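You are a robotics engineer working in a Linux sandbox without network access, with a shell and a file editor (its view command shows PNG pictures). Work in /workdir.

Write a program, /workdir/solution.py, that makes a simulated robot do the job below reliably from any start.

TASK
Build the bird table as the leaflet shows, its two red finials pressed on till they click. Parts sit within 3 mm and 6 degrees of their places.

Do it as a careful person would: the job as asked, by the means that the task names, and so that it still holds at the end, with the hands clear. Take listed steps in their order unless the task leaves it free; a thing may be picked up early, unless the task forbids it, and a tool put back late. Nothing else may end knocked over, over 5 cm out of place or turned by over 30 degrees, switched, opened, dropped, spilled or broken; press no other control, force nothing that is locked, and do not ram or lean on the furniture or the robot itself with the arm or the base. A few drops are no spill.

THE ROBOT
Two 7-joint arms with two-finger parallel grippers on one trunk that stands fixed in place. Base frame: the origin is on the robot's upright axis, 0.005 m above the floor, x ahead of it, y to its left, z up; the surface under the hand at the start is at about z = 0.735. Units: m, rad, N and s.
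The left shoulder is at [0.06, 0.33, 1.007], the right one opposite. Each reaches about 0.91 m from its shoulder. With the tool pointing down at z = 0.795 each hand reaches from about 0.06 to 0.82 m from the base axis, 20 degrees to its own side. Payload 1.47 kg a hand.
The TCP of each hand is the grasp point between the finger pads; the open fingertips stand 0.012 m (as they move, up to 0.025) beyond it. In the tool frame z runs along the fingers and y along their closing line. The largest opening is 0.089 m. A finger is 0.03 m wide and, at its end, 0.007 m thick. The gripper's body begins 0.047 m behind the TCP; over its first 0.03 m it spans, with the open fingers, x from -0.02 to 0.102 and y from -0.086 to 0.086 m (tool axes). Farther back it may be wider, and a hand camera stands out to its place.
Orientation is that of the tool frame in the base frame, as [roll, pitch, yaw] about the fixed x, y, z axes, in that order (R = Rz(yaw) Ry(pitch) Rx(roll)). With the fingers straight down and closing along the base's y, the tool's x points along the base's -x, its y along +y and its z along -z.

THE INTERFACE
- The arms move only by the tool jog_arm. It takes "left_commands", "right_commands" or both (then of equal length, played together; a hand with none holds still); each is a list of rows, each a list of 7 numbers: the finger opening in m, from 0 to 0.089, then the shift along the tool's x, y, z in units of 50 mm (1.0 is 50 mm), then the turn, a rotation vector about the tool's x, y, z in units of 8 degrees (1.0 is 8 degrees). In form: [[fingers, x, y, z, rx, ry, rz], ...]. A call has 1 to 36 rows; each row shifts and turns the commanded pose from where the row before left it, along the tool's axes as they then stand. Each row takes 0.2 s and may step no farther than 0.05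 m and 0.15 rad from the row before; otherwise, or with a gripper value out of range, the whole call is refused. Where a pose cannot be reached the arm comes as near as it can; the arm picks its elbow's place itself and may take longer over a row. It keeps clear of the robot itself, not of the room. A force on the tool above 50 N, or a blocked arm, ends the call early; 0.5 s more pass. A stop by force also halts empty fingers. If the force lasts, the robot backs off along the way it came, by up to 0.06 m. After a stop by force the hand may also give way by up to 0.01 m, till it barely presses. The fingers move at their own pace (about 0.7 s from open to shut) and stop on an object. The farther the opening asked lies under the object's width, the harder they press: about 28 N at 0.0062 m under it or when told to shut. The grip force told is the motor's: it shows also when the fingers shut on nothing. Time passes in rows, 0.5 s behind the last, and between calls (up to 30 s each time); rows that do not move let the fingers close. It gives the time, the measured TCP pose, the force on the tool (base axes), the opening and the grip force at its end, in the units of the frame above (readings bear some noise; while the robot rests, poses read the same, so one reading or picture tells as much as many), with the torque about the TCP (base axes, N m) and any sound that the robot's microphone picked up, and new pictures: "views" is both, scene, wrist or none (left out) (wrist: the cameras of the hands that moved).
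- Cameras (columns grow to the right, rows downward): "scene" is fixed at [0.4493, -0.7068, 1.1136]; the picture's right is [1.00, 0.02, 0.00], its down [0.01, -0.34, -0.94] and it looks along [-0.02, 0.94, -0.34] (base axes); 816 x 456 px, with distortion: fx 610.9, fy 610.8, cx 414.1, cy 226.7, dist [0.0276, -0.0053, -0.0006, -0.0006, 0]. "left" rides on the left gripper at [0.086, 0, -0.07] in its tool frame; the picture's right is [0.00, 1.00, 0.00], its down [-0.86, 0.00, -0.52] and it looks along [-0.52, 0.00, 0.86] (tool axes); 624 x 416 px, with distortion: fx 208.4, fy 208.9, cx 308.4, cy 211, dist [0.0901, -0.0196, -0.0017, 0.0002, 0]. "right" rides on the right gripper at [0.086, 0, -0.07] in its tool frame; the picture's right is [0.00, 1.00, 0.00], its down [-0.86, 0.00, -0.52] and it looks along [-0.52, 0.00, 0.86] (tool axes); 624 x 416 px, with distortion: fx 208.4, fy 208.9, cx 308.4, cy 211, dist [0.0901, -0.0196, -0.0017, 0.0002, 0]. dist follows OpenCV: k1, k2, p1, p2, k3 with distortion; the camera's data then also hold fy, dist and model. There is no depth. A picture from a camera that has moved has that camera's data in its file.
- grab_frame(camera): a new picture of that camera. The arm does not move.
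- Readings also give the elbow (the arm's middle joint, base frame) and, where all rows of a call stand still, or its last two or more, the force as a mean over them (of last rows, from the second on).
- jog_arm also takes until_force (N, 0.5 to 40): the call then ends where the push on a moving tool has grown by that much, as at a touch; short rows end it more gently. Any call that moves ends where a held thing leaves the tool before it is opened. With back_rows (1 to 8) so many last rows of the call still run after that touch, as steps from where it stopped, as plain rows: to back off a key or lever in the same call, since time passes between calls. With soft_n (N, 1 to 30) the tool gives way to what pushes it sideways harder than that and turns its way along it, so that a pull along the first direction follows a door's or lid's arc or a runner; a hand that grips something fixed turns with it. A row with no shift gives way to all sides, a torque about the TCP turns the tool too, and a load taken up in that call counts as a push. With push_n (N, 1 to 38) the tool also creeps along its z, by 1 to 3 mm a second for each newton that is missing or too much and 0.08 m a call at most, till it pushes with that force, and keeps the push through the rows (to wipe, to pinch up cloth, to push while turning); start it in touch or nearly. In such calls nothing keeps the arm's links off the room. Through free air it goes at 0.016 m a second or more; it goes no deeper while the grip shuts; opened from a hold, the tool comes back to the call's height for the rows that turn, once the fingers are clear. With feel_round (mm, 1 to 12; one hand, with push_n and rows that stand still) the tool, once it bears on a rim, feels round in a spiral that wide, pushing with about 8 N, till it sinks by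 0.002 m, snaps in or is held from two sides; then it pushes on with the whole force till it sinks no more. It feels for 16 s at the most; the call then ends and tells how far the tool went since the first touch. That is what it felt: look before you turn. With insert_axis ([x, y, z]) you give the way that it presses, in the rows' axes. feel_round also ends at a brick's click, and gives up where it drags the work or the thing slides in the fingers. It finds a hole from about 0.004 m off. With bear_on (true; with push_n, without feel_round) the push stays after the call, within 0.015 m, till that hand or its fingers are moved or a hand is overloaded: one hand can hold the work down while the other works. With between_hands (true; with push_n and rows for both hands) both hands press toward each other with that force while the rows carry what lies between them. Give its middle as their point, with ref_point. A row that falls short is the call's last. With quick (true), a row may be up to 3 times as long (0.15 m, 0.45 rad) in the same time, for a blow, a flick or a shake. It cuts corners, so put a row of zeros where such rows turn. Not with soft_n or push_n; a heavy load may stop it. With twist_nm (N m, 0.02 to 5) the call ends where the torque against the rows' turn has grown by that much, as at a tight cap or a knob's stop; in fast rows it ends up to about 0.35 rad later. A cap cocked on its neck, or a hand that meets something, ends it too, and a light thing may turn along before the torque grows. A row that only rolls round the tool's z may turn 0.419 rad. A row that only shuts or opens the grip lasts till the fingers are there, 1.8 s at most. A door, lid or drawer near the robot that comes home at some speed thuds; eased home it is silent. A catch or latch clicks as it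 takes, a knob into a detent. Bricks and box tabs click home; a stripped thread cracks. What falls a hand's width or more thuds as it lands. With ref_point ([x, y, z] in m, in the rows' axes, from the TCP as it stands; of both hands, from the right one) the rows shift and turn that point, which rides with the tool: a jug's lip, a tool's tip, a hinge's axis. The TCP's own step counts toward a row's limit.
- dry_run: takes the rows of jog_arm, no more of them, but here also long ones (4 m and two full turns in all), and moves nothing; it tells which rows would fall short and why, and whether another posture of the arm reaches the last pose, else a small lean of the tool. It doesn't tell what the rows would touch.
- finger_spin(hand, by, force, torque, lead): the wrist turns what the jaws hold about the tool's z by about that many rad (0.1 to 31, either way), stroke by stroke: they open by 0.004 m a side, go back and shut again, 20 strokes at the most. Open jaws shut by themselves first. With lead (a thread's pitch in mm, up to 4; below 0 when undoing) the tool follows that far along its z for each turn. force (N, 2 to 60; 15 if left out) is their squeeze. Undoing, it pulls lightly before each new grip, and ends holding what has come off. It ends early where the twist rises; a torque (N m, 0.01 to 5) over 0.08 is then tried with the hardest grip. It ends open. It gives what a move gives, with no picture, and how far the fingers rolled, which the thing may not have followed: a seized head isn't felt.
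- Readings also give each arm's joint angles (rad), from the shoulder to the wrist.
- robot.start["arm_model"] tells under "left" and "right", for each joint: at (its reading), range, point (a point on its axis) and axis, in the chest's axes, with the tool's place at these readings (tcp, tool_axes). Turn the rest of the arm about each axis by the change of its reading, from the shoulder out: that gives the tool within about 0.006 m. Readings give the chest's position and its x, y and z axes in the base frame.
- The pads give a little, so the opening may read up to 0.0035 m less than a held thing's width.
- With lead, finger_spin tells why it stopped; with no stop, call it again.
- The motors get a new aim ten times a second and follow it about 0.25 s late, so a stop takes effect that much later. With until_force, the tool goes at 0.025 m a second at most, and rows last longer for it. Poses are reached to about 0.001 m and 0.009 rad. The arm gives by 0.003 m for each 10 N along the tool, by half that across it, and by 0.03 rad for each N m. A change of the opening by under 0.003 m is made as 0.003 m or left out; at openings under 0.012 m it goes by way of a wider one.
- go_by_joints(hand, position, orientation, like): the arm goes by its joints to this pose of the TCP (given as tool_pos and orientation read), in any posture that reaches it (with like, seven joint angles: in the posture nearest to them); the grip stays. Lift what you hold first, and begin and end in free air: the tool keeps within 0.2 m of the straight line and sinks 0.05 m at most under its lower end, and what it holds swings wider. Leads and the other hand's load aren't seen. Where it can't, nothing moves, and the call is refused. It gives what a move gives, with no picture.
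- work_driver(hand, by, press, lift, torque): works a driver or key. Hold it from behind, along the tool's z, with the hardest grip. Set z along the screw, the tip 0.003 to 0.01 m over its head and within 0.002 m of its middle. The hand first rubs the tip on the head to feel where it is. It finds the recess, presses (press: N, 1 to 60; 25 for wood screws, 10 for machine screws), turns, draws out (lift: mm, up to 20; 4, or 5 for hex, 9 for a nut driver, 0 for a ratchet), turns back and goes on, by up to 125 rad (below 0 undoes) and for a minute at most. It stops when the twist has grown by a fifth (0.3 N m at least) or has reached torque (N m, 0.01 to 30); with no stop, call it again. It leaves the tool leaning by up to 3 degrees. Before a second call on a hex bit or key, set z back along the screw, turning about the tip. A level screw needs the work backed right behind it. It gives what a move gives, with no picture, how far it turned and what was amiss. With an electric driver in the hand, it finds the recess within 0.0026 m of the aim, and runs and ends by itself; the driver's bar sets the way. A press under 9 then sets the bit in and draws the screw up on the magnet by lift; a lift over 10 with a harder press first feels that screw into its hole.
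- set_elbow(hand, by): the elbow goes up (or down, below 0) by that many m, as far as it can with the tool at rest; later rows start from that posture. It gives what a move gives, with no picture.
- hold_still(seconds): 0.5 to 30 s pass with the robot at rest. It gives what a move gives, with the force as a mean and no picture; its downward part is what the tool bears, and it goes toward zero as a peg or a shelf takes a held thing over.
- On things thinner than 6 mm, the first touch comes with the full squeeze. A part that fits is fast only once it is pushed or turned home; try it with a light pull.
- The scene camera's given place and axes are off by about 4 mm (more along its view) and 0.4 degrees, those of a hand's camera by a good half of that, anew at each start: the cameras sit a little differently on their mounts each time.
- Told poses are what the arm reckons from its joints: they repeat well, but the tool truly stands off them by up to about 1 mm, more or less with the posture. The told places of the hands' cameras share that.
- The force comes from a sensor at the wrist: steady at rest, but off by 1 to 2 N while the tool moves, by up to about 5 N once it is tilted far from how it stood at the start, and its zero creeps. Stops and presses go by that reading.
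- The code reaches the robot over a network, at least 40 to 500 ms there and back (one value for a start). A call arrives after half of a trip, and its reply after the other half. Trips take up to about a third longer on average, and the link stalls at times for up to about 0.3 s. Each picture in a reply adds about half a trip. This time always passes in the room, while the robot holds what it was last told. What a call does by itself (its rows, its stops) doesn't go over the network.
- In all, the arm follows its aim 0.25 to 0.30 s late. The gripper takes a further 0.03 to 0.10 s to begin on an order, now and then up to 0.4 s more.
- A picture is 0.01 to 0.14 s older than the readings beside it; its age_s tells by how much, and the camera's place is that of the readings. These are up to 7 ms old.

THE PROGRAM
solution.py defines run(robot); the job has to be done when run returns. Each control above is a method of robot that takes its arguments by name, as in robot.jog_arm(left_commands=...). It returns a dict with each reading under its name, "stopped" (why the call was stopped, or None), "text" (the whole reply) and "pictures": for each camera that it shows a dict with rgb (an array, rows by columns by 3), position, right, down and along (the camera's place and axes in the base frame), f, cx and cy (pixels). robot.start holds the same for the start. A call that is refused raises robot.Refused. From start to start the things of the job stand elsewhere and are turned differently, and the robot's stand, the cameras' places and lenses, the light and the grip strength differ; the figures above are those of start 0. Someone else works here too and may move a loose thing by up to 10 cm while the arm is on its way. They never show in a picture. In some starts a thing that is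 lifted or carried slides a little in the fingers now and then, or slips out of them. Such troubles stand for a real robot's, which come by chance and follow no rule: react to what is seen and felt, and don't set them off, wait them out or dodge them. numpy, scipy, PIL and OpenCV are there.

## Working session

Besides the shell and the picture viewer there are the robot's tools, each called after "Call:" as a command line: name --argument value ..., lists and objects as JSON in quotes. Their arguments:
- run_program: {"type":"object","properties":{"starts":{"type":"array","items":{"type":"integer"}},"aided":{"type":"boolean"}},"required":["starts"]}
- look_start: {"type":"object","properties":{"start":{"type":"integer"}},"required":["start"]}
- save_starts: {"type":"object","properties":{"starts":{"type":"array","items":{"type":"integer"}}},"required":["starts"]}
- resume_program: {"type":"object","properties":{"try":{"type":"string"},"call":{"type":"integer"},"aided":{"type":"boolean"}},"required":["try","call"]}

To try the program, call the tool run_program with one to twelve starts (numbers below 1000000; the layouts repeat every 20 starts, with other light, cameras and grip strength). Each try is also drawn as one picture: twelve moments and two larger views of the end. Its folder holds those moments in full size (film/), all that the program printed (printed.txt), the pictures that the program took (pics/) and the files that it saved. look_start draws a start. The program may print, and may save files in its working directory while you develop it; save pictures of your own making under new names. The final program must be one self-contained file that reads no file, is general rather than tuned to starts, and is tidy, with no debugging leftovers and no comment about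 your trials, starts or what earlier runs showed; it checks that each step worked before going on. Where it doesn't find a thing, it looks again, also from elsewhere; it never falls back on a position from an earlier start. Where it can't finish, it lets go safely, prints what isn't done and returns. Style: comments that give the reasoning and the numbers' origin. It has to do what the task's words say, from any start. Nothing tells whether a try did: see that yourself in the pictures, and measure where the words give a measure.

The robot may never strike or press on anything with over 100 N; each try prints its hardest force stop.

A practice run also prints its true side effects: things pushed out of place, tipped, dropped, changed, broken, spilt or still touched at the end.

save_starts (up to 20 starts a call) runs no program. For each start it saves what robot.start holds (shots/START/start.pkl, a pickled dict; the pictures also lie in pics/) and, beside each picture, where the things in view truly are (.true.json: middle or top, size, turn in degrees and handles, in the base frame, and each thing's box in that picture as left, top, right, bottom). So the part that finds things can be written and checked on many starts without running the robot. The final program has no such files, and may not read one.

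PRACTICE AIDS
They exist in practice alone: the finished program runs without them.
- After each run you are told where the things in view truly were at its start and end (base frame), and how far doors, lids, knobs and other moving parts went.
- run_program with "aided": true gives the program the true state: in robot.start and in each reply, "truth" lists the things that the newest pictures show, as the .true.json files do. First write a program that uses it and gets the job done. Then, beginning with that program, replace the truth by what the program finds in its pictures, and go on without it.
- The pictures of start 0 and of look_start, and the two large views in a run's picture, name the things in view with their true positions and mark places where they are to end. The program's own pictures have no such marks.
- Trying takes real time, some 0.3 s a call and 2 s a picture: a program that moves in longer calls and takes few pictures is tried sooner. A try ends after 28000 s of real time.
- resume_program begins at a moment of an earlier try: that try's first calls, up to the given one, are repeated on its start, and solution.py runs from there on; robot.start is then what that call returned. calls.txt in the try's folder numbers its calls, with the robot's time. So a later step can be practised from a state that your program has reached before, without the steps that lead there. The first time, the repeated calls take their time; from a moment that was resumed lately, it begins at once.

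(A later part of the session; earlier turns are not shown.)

```bash
cd /workdir; ls dev dev/src runs; wc -l dev/src/*; cat dev/mk.sh
```

```text
dev:
aim.py
base0.py
cr.py
dims.py
ed.py
ev.sh
ex1.py
ex2.py
ex3.py
ex4.py
ex5.py
exB.py
expA.py
fd1.py
fd2.py
fitdims.py
kin0.py
lg.sh
mk.sh
off.py
pics.py
rec.py
src
src_v1
t1.py
t10.py
t11.py
t12.py
t13.py
t14.py
t2.py
t3.py
t4.py
t5.py
t6.py
t7.py
t8.py
t9.py
txt.py
util.py

dev/src:
10_geometry.py
20_shape.py
25_kit.py
30_view.py
35_fit.py
40_search.py
50_arm.py
60_bench.py
70_plan.py
80_build.py

runs:
002_start13
003_start0
004_start0
005_start0
005_start2
006_start0
007_start21
007_start22
007_start23
007_start24
007_start25
007_start26
007_start27
007_start28
007_start29
007_start30
007_start31
007_start32
008_start33
008_start34
008_start35
008_start36
008_start37
008_start38
008_start39
009_start38
009_start41
010_start38
011_start40
011_start42
011_start43
011_start44
011_start45
011_start46
011_start47
011_start48
011_start49
011_start50
011_start51
011_start52
012_start60
012_start62
012_start63
012_start64
012_start65
012_start66
012_start67
012_start68
012_start69
012_start70
012_start71
012_start72
013_start63
014_start63
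015_start72
016_start72
   89 dev/src/10_geometry.py
  275 dev/src/20_shape.py
  188 dev/src/25_kit.py
  158 dev/src/30_view.py
   96 dev/src/35_fit.py
  151 dev/src/40_search.py
  200 dev/src/50_arm.py
  295 dev/src/60_bench.py
  144 dev/src/70_plan.py
  231 dev/src/80_build.py
 1827 total
#!/bin/bash
# dev build: sources + optional extra script + recorder
cd /workdir/dev; (echo "import os; os.environ['OPENBLAS_NUM_THREADS']='1'"; cat src/*.py "$@" rec.py) > ../solution.py; python -m pyflakes ../solution.py 2>/dev/null; python -c "import ast;ast.parse(open('../solution.py').read())"
```

```bash
cd /workdir/dev/src; cat 00* 10_geometry.py 20* 25_kit.py
```

```text
import collections
import copy
import functools
import itertools

import cv2
import numpy as np
from scipy.spatial import ConvexHull
from scipy.spatial.transform import Rotation

MM = 1e-3
DEG = np.pi / 180
X, Y, Z = np.eye(3)


# ----------------------------------------------------------------------------
# Poses (4 x 4 matrices)
# ----------------------------------------------------------------------------

def pose(rotation=np.eye(3), position=(0, 0, 0)):
    T = np.eye(4)
    T[:3, :3], T[:3, 3] = rotation, position
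    return T


def shift(vector):
    return pose(position=vector)


def turn(vector):
    return pose(cv2.Rodrigues(np.array(vector, float))[0])


def turn_onto(a, b):
    """The shortest turn that takes the direction a to b."""
    axis = np.cross(a, b) + 1e-9 * np.cross(a, (0.1, 1, 0))  # opposites need some axis too
    return turn(axis / np.linalg.norm(axis) * np.arccos(np.clip(a @ b, -1, 1)))


def turn_about(point, vector):
    return shift(point) @ turn(vector) @ shift(np.negative(point))


def inverse(T):
    return pose(T[:3, :3].T, -T[:3, :3].T @ T[:3, 3])


def moved(T, points):
    return points @ T[:3, :3].T + T[:3, 3]


def nudged(T, step):
    """T after a step (shift, rotation vector) along its own axes."""
    return T @ shift(step[:3]) @ turn(step[3:])


def step_between(A, B):
    """The step along A's axes that leads to B."""
    D = inverse(A) @ B
    return np.r_[D[:3, 3], Rotation.from_matrix(D[:3, :3]).as_rotvec()]


def stations(A, B, count):
    """The poses that cut the straight way from A to B into count steps."""
    way = step_between(A, B)
    return [nudged(A, way * i / count) for i in range(count + 1)]


def norm(vectors):
    return np.linalg.norm(vectors, axis=-1)


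def unit(vectors):
    return vectors / (norm(vectors)[..., None] + 1e-12)


def spread(shift_mm, turn_deg):
    """Six standard deviations of a pose; either argument is one value or three."""
    return np.r_[np.ones(3) * shift_mm * MM, np.ones(3) * turn_deg * DEG]


def pointing_down(position, yaw, pitch=0.0):
    """A tool pose with the fingers down, whose camera looks out along yaw.

    A positive pitch swings the fingers back, so the camera looks more steeply down.
    """
    return shift(position) @ turn(Z * yaw) @ turn(Y * (np.pi + pitch))


# ----------------------------------------------------------------------------
# Shapes
# ----------------------------------------------------------------------------

CREASE, OUTLINE, MOUTH = range(3)  # kinds of edge; a mouth is the rim of a hole or groove
SIDES = 10                         # round solids count as prisms of this many sides


class Shape:
    """A rigid thing, described in mm and kept in m.

    edges   points on sharp edges, for the cameras to find
    limbs   points on the axes of round pieces, whose outline depends on the viewpoint
    solids  convex pieces (as planes), which hide things and take up room
    skin    points on the surface, for keeping clear of it
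    """

    def __init__(self, name, colour, flips=(), is_round=False):
        self.name, self.colour = name, colour
        self.flips = flips              # axes about which half a turn leaves it the same
        self.is_round = is_round        # any turn about z leaves it the same
        self.edges = np.zeros((0, 13))  # point, tangent, both faces' normals, is a mouth
        self.limbs = np.zeros((0, 8))   # point, axis, radius, slope of the radius
        self.knobs = []                 # centres and radii of balls
        self.solids = np.zeros((0, SIDES + 2, 4))
        self.bounds = np.zeros((0, 4))  # a sphere round each solid
        self.skin = np.zeros((0, 3))
        self.corners = np.zeros((0, 3))
        self.bulk = np.zeros((0, 3))    # points well inside the solids

    def _edge(self, points, tangents, first, second, mouth):
        columns = np.broadcast_arrays(points * MM, tangents, first, second)
        rows = np.c_[np.hstack(columns), np.full(len(points), mouth)]
        self.edges = np.vstack([self.edges, rows])

    def _line(self, a, b, first, second, mouth=False):
        # The count grows with the root of the length, so short ends have their say too.
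        count = int(1.3 * np.sqrt(norm(b - a)) - 0.5)
        along = (np.arange(count)[:, None] + 0.8) / (count + 0.6)
        self._edge(a + along * (b - a), unit(b - a), first, second, mouth)

    def _solid(self, corners):
        corners = corners * MM
        planes = ConvexHull(corners).equations
        alike = planes[:, :3] @ planes[:, :3].T > 0.9999
        planes = planes[np.unique(alike.argmax(1))]
        self.solids = np.vstack([self.solids, np.resize(planes, (1, SIDES + 2, 4))])
        self.corners = np.vstack([self.corners, corners])
        middle = corners.mean(0)
        self.bounds = np.vstack([self.bounds, np.r_[middle, norm(corners - middle).max()]])
        inner = np.linspace(middle, corners[::len(corners) // 8 | 1], 4, False)
        self.bulk = np.vstack([self.bulk, inner.reshape(-1, 3)])

    @staticmethod
    def _between(a, b, pitch=4.0):
        return np.linspace(a, b, int(np.max(norm(b - a)) / pitch) + 2)

    @staticmethod
    def _spokes(frame, count):
        angles = np.arange(count)[:, None] * 2 * np.pi / count
        return np.cos(angles) * frame[:3, 0] + np.sin(angles) * frame[:3, 1]

    def prism(self, outline, depth, frame=pose(), pieces=None):
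        """An anticlockwise outline in the frame's xy, drawn out evenly along its z.

        pieces lists the corners of its convex parts, where it has several.
        """
        flat = moved(frame, np.c_[outline, np.zeros(len(outline))])
        axis = frame[:3, 2]
        half = axis * depth / 2
        ahead = np.roll(flat, -1, 0)
        walls = unit(np.cross(ahead - flat, axis))
        for i, (a, b) in enumerate(zip(flat, ahead)):
            self._line(a + half, b + half, axis, walls[i])
            self._line(a - half, b - half, -axis, walls[i])
            self._line(a - half, a + half, walls[i - 1], walls[i])
            wall = self._between(self._between(a, b) - half, self._between(a, b) + half, 6.0)
            self.skin = np.vstack([self.skin, wall.reshape(-1, 3) * MM])
        for piece in pieces or [range(len(flat))]:
            self._solid(np.vstack([flat[list(piece)] + half, flat[list(piece)] - half]))
        return self

    def block(self, length, width, height, at=(0, 0, 0)):
        """A box whose underside's middle is at `at`."""
        outline = np.array([(-1, -1), (1, -1), (1, 1), (-1, 1)]) * (length / 2, width / 2)
        return self.prism(outline, height, shift(at + Z * height / 2))

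    def turned(self, profile, rims, frame=pose()):
        """A round piece from (radius, height) pairs going up; rims are its sharp corners."""
        profile = np.array(profile, float)
        origin, axis = frame[:3, 3], frame[:3, 2]
        runs = unit(np.diff(profile, axis=0))
        normals = np.vstack([(0, -1), runs[:, ::-1] * (1, -1), (0, 1)])
        for i in rims:
            radius, height = profile[i]
            spokes = self._spokes(frame, 2 * int(2.6 * np.sqrt(radius) + 0.5))
            below, above = (spokes * n[0] + axis * n[1] for n in normals[i:i + 2])
            self._edge(origin + axis * height + spokes * radius, np.cross(axis, spokes),
                       above, below, False)
        for (r0, h0), (r1, h1) in zip(profile, profile[1:]):
            spokes = self._spokes(frame, 4 * int(r0 / 2 + 2))
            wall = self._between(spokes * r0 + axis * h0, spokes * r1 + axis * h1)
            self.skin = np.vstack([self.skin, (origin + wall.reshape(-1, 3)) * MM])
            count = int((h1 - h0) / 3 + 0.3)
            for t in (np.arange(count) + 0.5) / max(count, 1):
                point, radius = origin + axis * (h0 + t * (h1 - h0)), r0 + t * (r1 - r0)
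                limb = np.r_[point * MM, axis, radius * MM, (r1 - r0) / (h1 - h0)]
                self.limbs = np.vstack([self.limbs, limb])
            if count:
                spokes = self._spokes(frame, SIDES)
                self._solid(origin + np.vstack([spokes * r0 + axis * h0, spokes * r1 + axis * h1]))
        return self

    def knob(self, at, radius):
        """A ball. Its outline is always a circle, so its cones need no limbs."""
        angles, limbs = np.array([35, 72, 108, 140, 170]) * DEG, self.limbs
        self.turned(radius * np.c_[np.sin(angles), -np.cos(angles)], [], shift(at))
        self.limbs = limbs
        self.knobs.append((np.multiply(at, MM), radius * MM))
        return self

    def hole(self, at, diameter, facing=Z):
        spokes = self._spokes(pose(), 2 * int(2.6 * np.sqrt(diameter / 2) + 0.5))
        self._edge(at + spokes * diameter / 2, np.cross(Z, spokes), facing, -spokes, True)
        return self

    def groove(self, at, length, width):
        ends = at + np.array([(-1, -1, 0), (1, -1, 0), (1, 1, 0), (-1, 1, 0)]) * (length, width, 0) / 2
        for a, b in zip(ends, np.roll(ends, -1, 0)):
            self._line(a, b, Z, unit(np.cross(Z, b - a)), True)
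        return self

    def centre(self):
        return (self.skin.min(0) + self.skin.max(0)) / 2

    def radius(self):
        return norm(self.skin - self.centre).max()

    def twins(self):
        """The moves that bring the shape back onto itself."""
        if self.is_round:
            return [turn(Z * angle * DEG) for angle in range(0, 360, 15)]
        return [pose()] + [turn_about(self.centre, axis * np.pi) for axis in self.flips]

    def rests(self):
        """The ways it can lie on a flat top, as turns: upright first, then the lowest ones."""
        planes = ConvexHull(self.skin).equations
        depths = planes[:, :3] @ self.centre + planes[:, 3]
        feet = self.centre - depths[:, None] * planes[:, :3]
        stable = (feet @ planes[:, :3].T + planes[:, 3]).max(1) < 0.01 * MM
        rests = [pose()]
        for up in -planes[stable, :3][np.argsort(-depths[stable])]:
            if not any(self.same_way_up(up, rest[2, :3]) for rest in rests):
                rests.append(turn_onto(up, Z))
        return rests

    def same_way_up(self, one, other):
        if self.is_round:
            return abs(one[2] - other[2]) < 0.15
        return any(one @ twin[:3, :3] @ other > 0.98 for twin in self.twins)

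    def apart(self, A, B):
        """How far the shape's ends move from pose A to the nearest pose that looks like B."""
        ends = self.centre + self.radius * np.array([Z, -Z] if self.is_round else [X, -X, Z / 4])
        twins = self.twins[:1] if self.is_round else self.twins
        return min(norm(moved(A, ends) - moved(B @ twin, ends)).max() for twin in twins)

    def yaw_period(self, up):
        if self.is_round and abs(up[2]) > 0.9:
            return 0.0
        return np.pi if any(abs(axis @ up) > 0.9 for axis in self.flips) else 2 * np.pi

    def seen_from_above(self, up, count=72):
        """Points, directions and radii (0 for sharp ones) of edges that any high view shows."""
        points, tangents, first, second = (self.edges[:, i:i + 3] for i in (0, 3, 6, 9))
        shown = (first @ up > 0.3) | ((second @ up > 0.3) & (self.edges[:, 12] == 0))
        shown &= ~self.hides(up * 10, points, -0.25 * MM)
        rows = np.vstack([np.c_[points, tangents, np.zeros(len(points))][shown],
                          self.limbs[:, :7], self.limbs[:, :7] * (1, 1, 1, 1, 1, 1, -1)])
        for centre, radius in self.knobs:
            ways = self._spokes(turn_onto(Z, up), 16)
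            rows = np.vstack([rows, np.c_[np.tile(centre, (16, 1)), ways, np.full(16, radius)]])
        rows = rows[np.linspace(0, len(rows) - 1, min(count, len(rows))).astype(int)]
        return rows[:, :3], rows[:, 3:6], rows[:, 6]

    def contour(self, eye):
        """Edges that face the eye: points, tangents, directions off the material, kinds."""
        points, tangents, first, second = (self.edges[:, i:i + 3] for i in (0, 3, 6, 9))
        mouth = self.edges[:, 12] > 0
        sight = unit(eye - points)
        a, b = (sight * first).sum(1), (sight * second).sum(1)
        shown = np.where(mouth, a > 0.2, (a > 0) | (b > 0))
        kinds = np.where(mouth, MOUTH, np.where((a > 0) & (b > 0), CREASE, OUTLINE))
        outward = np.where(mouth[:, None], second, first + second)
        found = [(points[shown], tangents[shown], outward[shown], kinds[shown])]

        # A cone's outline runs where its surface normal is square to the line of sight.
        centre, axis, radius, slope = np.split(self.limbs, [3, 6, 7], 1)
        along = ((eye - centre) * axis).sum(1, keepdims=True)
        across = eye - centre - along * axis
        cosine = (radius + slope * along) / (norm(across)[:, None] + 1e-9)
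        shown = np.abs(cosine[:, 0]) < 0.9
        sine = np.sqrt(1 - np.minimum(cosine ** 2, 1))
        near = unit(across)
        side = np.cross(axis, near)
        for spoke in (cosine * near + sine * side, cosine * near - sine * side):
            found.append(((centre + radius * spoke)[shown], unit(axis + slope * spoke)[shown],
                          spoke[shown], np.full(shown.sum(), OUTLINE)))
        for centre, radius in self.knobs:
            sight = unit(eye - centre)
            spokes = self._spokes(turn_onto(Z, sight), 24)
            found.append((centre + radius * spokes, np.cross(sight, spokes), spokes,
                          np.full(len(spokes), OUTLINE)))
        return [np.concatenate(column) for column in zip(*found)]

    def hides(self, eye, points, margin):
        """Which points lie behind the solids, grown by margin (all in the shape's frame)."""
        rays = points - eye
        to_bound = self.bounds[:, :3] - eye
        miss = norm(to_bound) ** 2 - np.maximum(unit(rays) @ to_bound.T, 0) ** 2
        ray, solid = np.nonzero(miss < (self.bounds[:, 3] + abs(margin)) ** 2)
        room = (margin - self.solids[..., 3] - self.solids[..., :3] @ eye)[solid]
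        speed = np.einsum("nkj,nj->nk", self.solids[solid, :, :3], rays[ray]) + 1e-12
        enter = np.where(speed < 0, room / speed, 0).max(1)
        leave = np.where(speed > 0, room / speed, 1).min(1)
        hit = (enter > 0) & (enter < np.minimum(leave, 1))  # a camera looks out of its own case
        return np.bincount(ray[hit], minlength=len(points)) > 0


class Body:
    """A thing at a place. A held one has its hand, and T is then given in the tool's frame."""

    def __init__(self, shape, T, hand=None):
        self.shape, self.T, self.hand = shape, T, hand

    @property
    def centre(self):
        return moved(self.T, self.shape.centre)

    @property
    def corners(self):
        return moved(self.T, self.shape.corners)

    def distance(self, points, solids=slice(None)):
        """How far each point lies outside the solids, at least (below 0: inside)."""
        planes = self.shape.solids[solids].reshape(-1, 4) @ inverse(self.T)
        heights = planes[:, :3] @ points.T + planes[:, 3:]
        return heights.reshape(-1, SIDES + 2, len(points)).max(1).min(0)

    def gap_to(self, other, enough):
        """The room between two bodies, or enough if there is more."""
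        if norm(self.centre - other.centre) > self.shape.radius + other.shape.radius + enough:
            return enough
        mine, theirs = self.shape.bounds, other.shape.bounds
        spans = norm(moved(self.T, mine[:, None, :3]) - moved(other.T, theirs[:, :3]))
        close = spans < mine[:, 3:] + theirs[:, 3] + enough
        if not close.any():
            return enough
        return min(enough, other.distance(self.corners, close.any(0)).min(),
                   self.distance(moved(other.T, other.shape.skin), close.any(1)).min())

    def overlaps(self, other):
        """Whether much of one body lies inside the other; a tenon in its hole does not count."""
        return norm(self.centre - other.centre) < self.shape.radius + other.shape.radius and any(
            np.mean(a.distance(moved(b.T, b.shape.bulk)) < 0) > 0.27
            for a, b in ((self, other), (other, self)))

    def seen_at(self, view):
        return view.tools[self.hand] @ self.T if self.hand else self.T


# ----------------------------------------------------------------------------
# The kit. Sizes are in mm, measured on the parts in close pictures.
# A part's origin is the middle of the face it stands on when built, x along its length.
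# ----------------------------------------------------------------------------

UPRIGHT = turn(X * 90 * DEG)   # for outlines drawn in x and z
HALF_TURN = turn(Z * 180 * DEG)
ROOF_PITCH = 28 * DEG
TRAY_HEIGHT = 11.1 * MM
CATCH = 3 * MM                 # a finial stands so high on its catch till it is pressed


def add_dowel(shape, height, frame):
    shape.turned([(3.45, 0), (3.45, height - 1.2), (2.5, height)], [2], frame)


def floor_shape():
    shape = Shape("floor", "wood").block(200, 150, 18)
    for side in (-1, 1):
        shape.hole((80 * side, 55, 18), 10).hole((80 * side, -55, 18), 10)
        shape.groove((0, 64 * side, 18), 124.4, 8.3).groove((89 * side, 0, 18), 8.3, 74.4)
    return shape.hole((-30, 0, 18), 49.7).hole((38, 0, 18), 7.8)


def gable_shape():
    outline = [(-70, 0), (70, 0), (70, 9.7), (7.3, 43), (7.3, 27.7),
               (-7.3, 27.7), (-7.3, 43), (-70, 9.7)]
    shape = Shape("gable", "wood", [Z])
    shape.prism(outline, 18, UPRIGHT, [(0, 1, 2, 4, 5, 7), (2, 3, 4), (5, 6, 7)])
    for side in (-1, 1):
        add_dowel(shape, 15, shift((49.6 * side, 0, 20.6)) @ turn(Y * side * ROOF_PITCH))
        shape.hole((55 * side, 0, 0), 10.6, -Z)
    return shape


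def ridge_shape():
    right = [(70.5, 0), (70.5, 6.1), (89.5, 6.1), (89.5, 0), (104, 0), (104, 30)]
    outline = right + [(-x, z) for x, z in right[::-1]]
    shape = Shape("ridge beam", "wood", [Z])
    shape.prism(outline, 14, UPRIGHT, [(0, 1, 10, 11), (2, 3, 4, 5), (6, 7, 8, 9), (2, 5, 6, 9)])
    for side in (-1, 1):
        add_dowel(shape, 23, shift((60 * side, 0, 30)))
    return shape


def drilled_board(name, colour, size, hole_x, diameter, flips=(X, Y, Z)):
    shape = Shape(name, colour, flips).block(*size)
    for x in (-hole_x, hole_x):
        shape.hole((x, 0, size[2]), diameter).hole((x, 0, 0), diameter, -Z)
    return shape


def panel_shape():
    shape = drilled_board("roof panel", "green", (216, 92, 8), 80, 8.1, flips=())
    for x in (-56, 0, 56):
        shape.block(13.6, 73.4, 11.8, (x, -9, 8))  # the battens run out at the eaves, -y
    return shape


def post_shape():
    lower = [(10, 0), (10, 15.5), (7.8, 19.5), (9.7, 23), (7.5, 28), (9.5, 41)]
    upper = [(radius, 90 - height) for radius, height in lower[::-1]]
    profile = [(3.8, -14), (5, -12.5), (5, 0)] + lower + upper + [(5, 90), (5, 114.5), (3.8, 116)]
    return Shape("post", "wood", is_round=True).turned(profile, [0, 1, 3, 14, 17])


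def small_parts_tray():
    shape = Shape("tray of small parts", "grey").block(329.6, 299.6, 11.1)
    shape.block(27.5, 27.5, 14, (40, -120, 11.1))  # the peg's stand
    for x, y, gap, length in [(-143, 72, 7.5, 74), (-100, 72, 7.5, 74), (-143, -65, 7.5, 44),
                              (-100, -65, 7.5, 44), (143, 36, 10.5, 104)]:
        for side in (-1, 1):
            shape.block(4, length, 5, (x + side * gap, y, 11.1))  # rails beside thin parts
    return shape


def roof_tray():
    shape = Shape("tray of roof parts", "grey").block(329.6, 299.6, 11.1)
    shape.block(240, 30, 15, (-15, -126, 11.1))  # the posts' rack
    return shape.block(48, 8, 6, (112, -46, 11.1)).block(48, 8, 6, (112, 114, 11.1))


def leaflet_shape():
    leaning = turn(X * 60 * DEG)
    return Shape("leaflet", "grey").prism([(-210, 0), (210, 0), (210, 305), (-210, 305)], 3, leaning)


FLOOR = floor_shape()
LONG_SLAT = Shape("long slat", "wood", [X, Y, Z]).block(123.6, 7.9, 29.9)
SHORT_SLAT = Shape("short slat", "wood", [X, Y, Z]).block(73.6, 7.9, 29.9)
DISH = Shape("seed dish", "blue", is_round=True).turned(
    [(23, 0), (23.8, 7.5), (26.85, 25.1), (26, 26.1)], [0, 2])
PEG = Shape("apple peg", "wood", is_round=True).turned(
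    [(2.6, -13), (3.7, -10), (3.7, 0), (7.95, 0.8), (7.95, 15.7), (5.2, 20.3), (4.9, 45.5),
     (1.9, 58)], [0, 3, 4, 7])
POST = post_shape()
BEAM = drilled_board("wall plate", "wood", (192, 18, 16), 80, 10.4)
GABLE = gable_shape()
RIDGE = ridge_shape()
PANEL = panel_shape()
CAP = drilled_board("ridge cap", "white", (215.6, 36, 12), 60, 8.1)
FINIAL = Shape("finial", "red", is_round=True).turned(
    [(8.8, 0.4), (8.8, 12.9), (5.2, 15)], [0, 1]).knob((0, 0, 23.2), 8.35)
BARE_TRAY = Shape("tray", "grey", [Z]).block(329.6, 299.6, 11.1)
TRAYS = [small_parts_tray(), roof_tray()]
LEAFLET = leaflet_shape()


def holds_along(spots, y, z, axis, width):
    """Holds at spots along a bar, and at their mirror images. Off the middle it pivots sooner."""
    return [((x, y, z), axis, width, abs(x) / 30) for x in sorted({*spots, *np.negative(spots)})]


# Where a part may be held: a point that the pads cover, the line along which they close,
# the width there, and a cost. The holds along z are for parts that lie on their side.
HOLDS = {
    LONG_SLAT: holds_along((0, 45), 0, 24, Y, 7.9) + holds_along((0, 45), 2, 15, Z, 29.9),
    SHORT_SLAT: holds_along((0, 25), 0, 24, Y, 7.9) + holds_along((0, 25), 2, 15, Z, 29.9),
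    BEAM: holds_along((0, 45, 80), 0, 10.5, Y, 18) + holds_along((0, 45, 80), 3, 8, Z, 16),
    GABLE: (holds_along((0,), 0, 22, Y, 18) + holds_along((40,), 0, 14, Y, 18)
            + holds_along((0,), 4, 21.5, Z, 43) + holds_along((0,), 4, 21.5, -Z, 43)),
    RIDGE: (holds_along((0, 40, 90), 0, 22, Y, 14)
            + holds_along((0, 35), 3, 15, Z, 30) + holds_along((0, 35), 3, 15, -Z, 30)),
    PANEL: holds_along((0, 56), 0, 15.3, X, 13.6) + holds_along((0, 56), 0, 15.3, -X, 13.6),
    CAP: holds_along((0, 40, 85), 0, 7.3, Y, 36) + holds_along((0, 45), 12, 6, Z, 12),
    DISH: [((0, 0, 23), Y, 53.6, 0), ((0, 0, 8), Y, 50.5, 9)],  # the second when upside down
    PEG: [((0, 0, 11), Y, 16, 0), ((0, 0, 38), Y, 9.9, 1)],
    POST: [((0, 0, 80), Y, 20, 0), ((0, 0, 104), Y, 10, 2), ((0, 0, 10), Y, 20, 3)],
    FINIAL: [((0, 0, 7.5), Y, 17.8, 0), ((0, 0, 23), Y, 16.8, 2)],
}
CANNOT_STAND = (PEG, POST)  # their tenons are too narrow a foot

# A place in the bird table: the part's pose in the floor's frame, how far it is let in
# along its own z, and the kind of part that takes it.
Place = collections.namedtuple("Place", "shape T depth mate")


def places(shape, at, depth, mate, turned=pose(), paired=True):
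    """A place, with its like half a turn round the floor."""
    first = shift(np.multiply(at, MM)) @ turned
    return [Place(shape, T, depth * MM, mate) for T in [first, HALF_TURN @ first][:1 + paired]]


CROSSWISE = turn(Z * 90 * DEG)
STEPS = [  # in the leaflet's order
    places(SHORT_SLAT, (89, 0, 10), 8, FLOOR, CROSSWISE),
    places(LONG_SLAT, (0, 64, 10), 8, FLOOR),
    places(PEG, (38, 0, 18), 13, FLOOR, paired=False),
    places(DISH, (-30, 0, 12), 6, FLOOR, paired=False),
    places(POST, (80, 55, 18), 14, FLOOR) + places(POST, (80, -55, 18), 14, FLOOR),
    places(BEAM, (0, 55, 108), 26, POST),
    places(GABLE, (80, 0, 124), 10, POST, CROSSWISE),
    places(RIDGE, (0, 0, 145.8), 21, GABLE, paired=False),
    places(PANEL, (0, -49.6, 144.6), 15, GABLE, turn(X * ROOF_PITCH)),
    places(CAP, (0, 0, 175.8), 23, RIDGE, paired=False),
    places(FINIAL, (60, 0, 187.8), 11, RIDGE),
]
PLACES = [place for step in STEPS for place in step]


# ----------------------------------------------------------------------------
# The gripper
# ----------------------------------------------------------------------------

WIDE_OPEN = 0.089


def fingertip(opening):
    """How far the fingertips stand beyond the TCP: each finger swings on a 55 mm link."""
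    return 0.0255 - 0.055 + np.sqrt(0.055 ** 2 - (opening / 2 - 0.009) ** 2)


@functools.lru_cache(maxsize=None)
def gripper_shape(opening_mm):
    shape = Shape("gripper", "black")
    pad, tip = opening_mm / 2, fingertip(opening_mm * MM) / MM
    for frame in (turn(Z * 90 * DEG) @ UPRIGHT, turn(Z * -90 * DEG) @ UPRIGHT):
        for outline, width in [([(0, -41), (7, -41), (7, 0), (0, 0)], 30),         # pad
                               ([(7, -41), (13, -41), (13, -8), (7, -8)], 15),     # its backing
                               ([(0, -60), (30, -78), (42, -72), (17, -36), (0, -36)], 28)]:
            shape.prism(np.add(outline, (pad, tip)), width, frame)
    shape.prism([(-40, -150), (40, -150), (21, -47), (-21, -47)], 104, UPRIGHT)    # housing
    shape.prism([(-56, -115), (-28, -115), (-28, -74), (-56, -74)], 36, UPRIGHT)   # plug
    shape.turned([(125, -310), (125, -195), (50, -194), (50, -150)], [])           # wrist
    return shape.prism([(34, -125), (88, -98), (105, -79), (92, -62), (72, -72), (34, -110)],
                       32, UPRIGHT)                                                # camera

cat: '00*': No such file or directory
```

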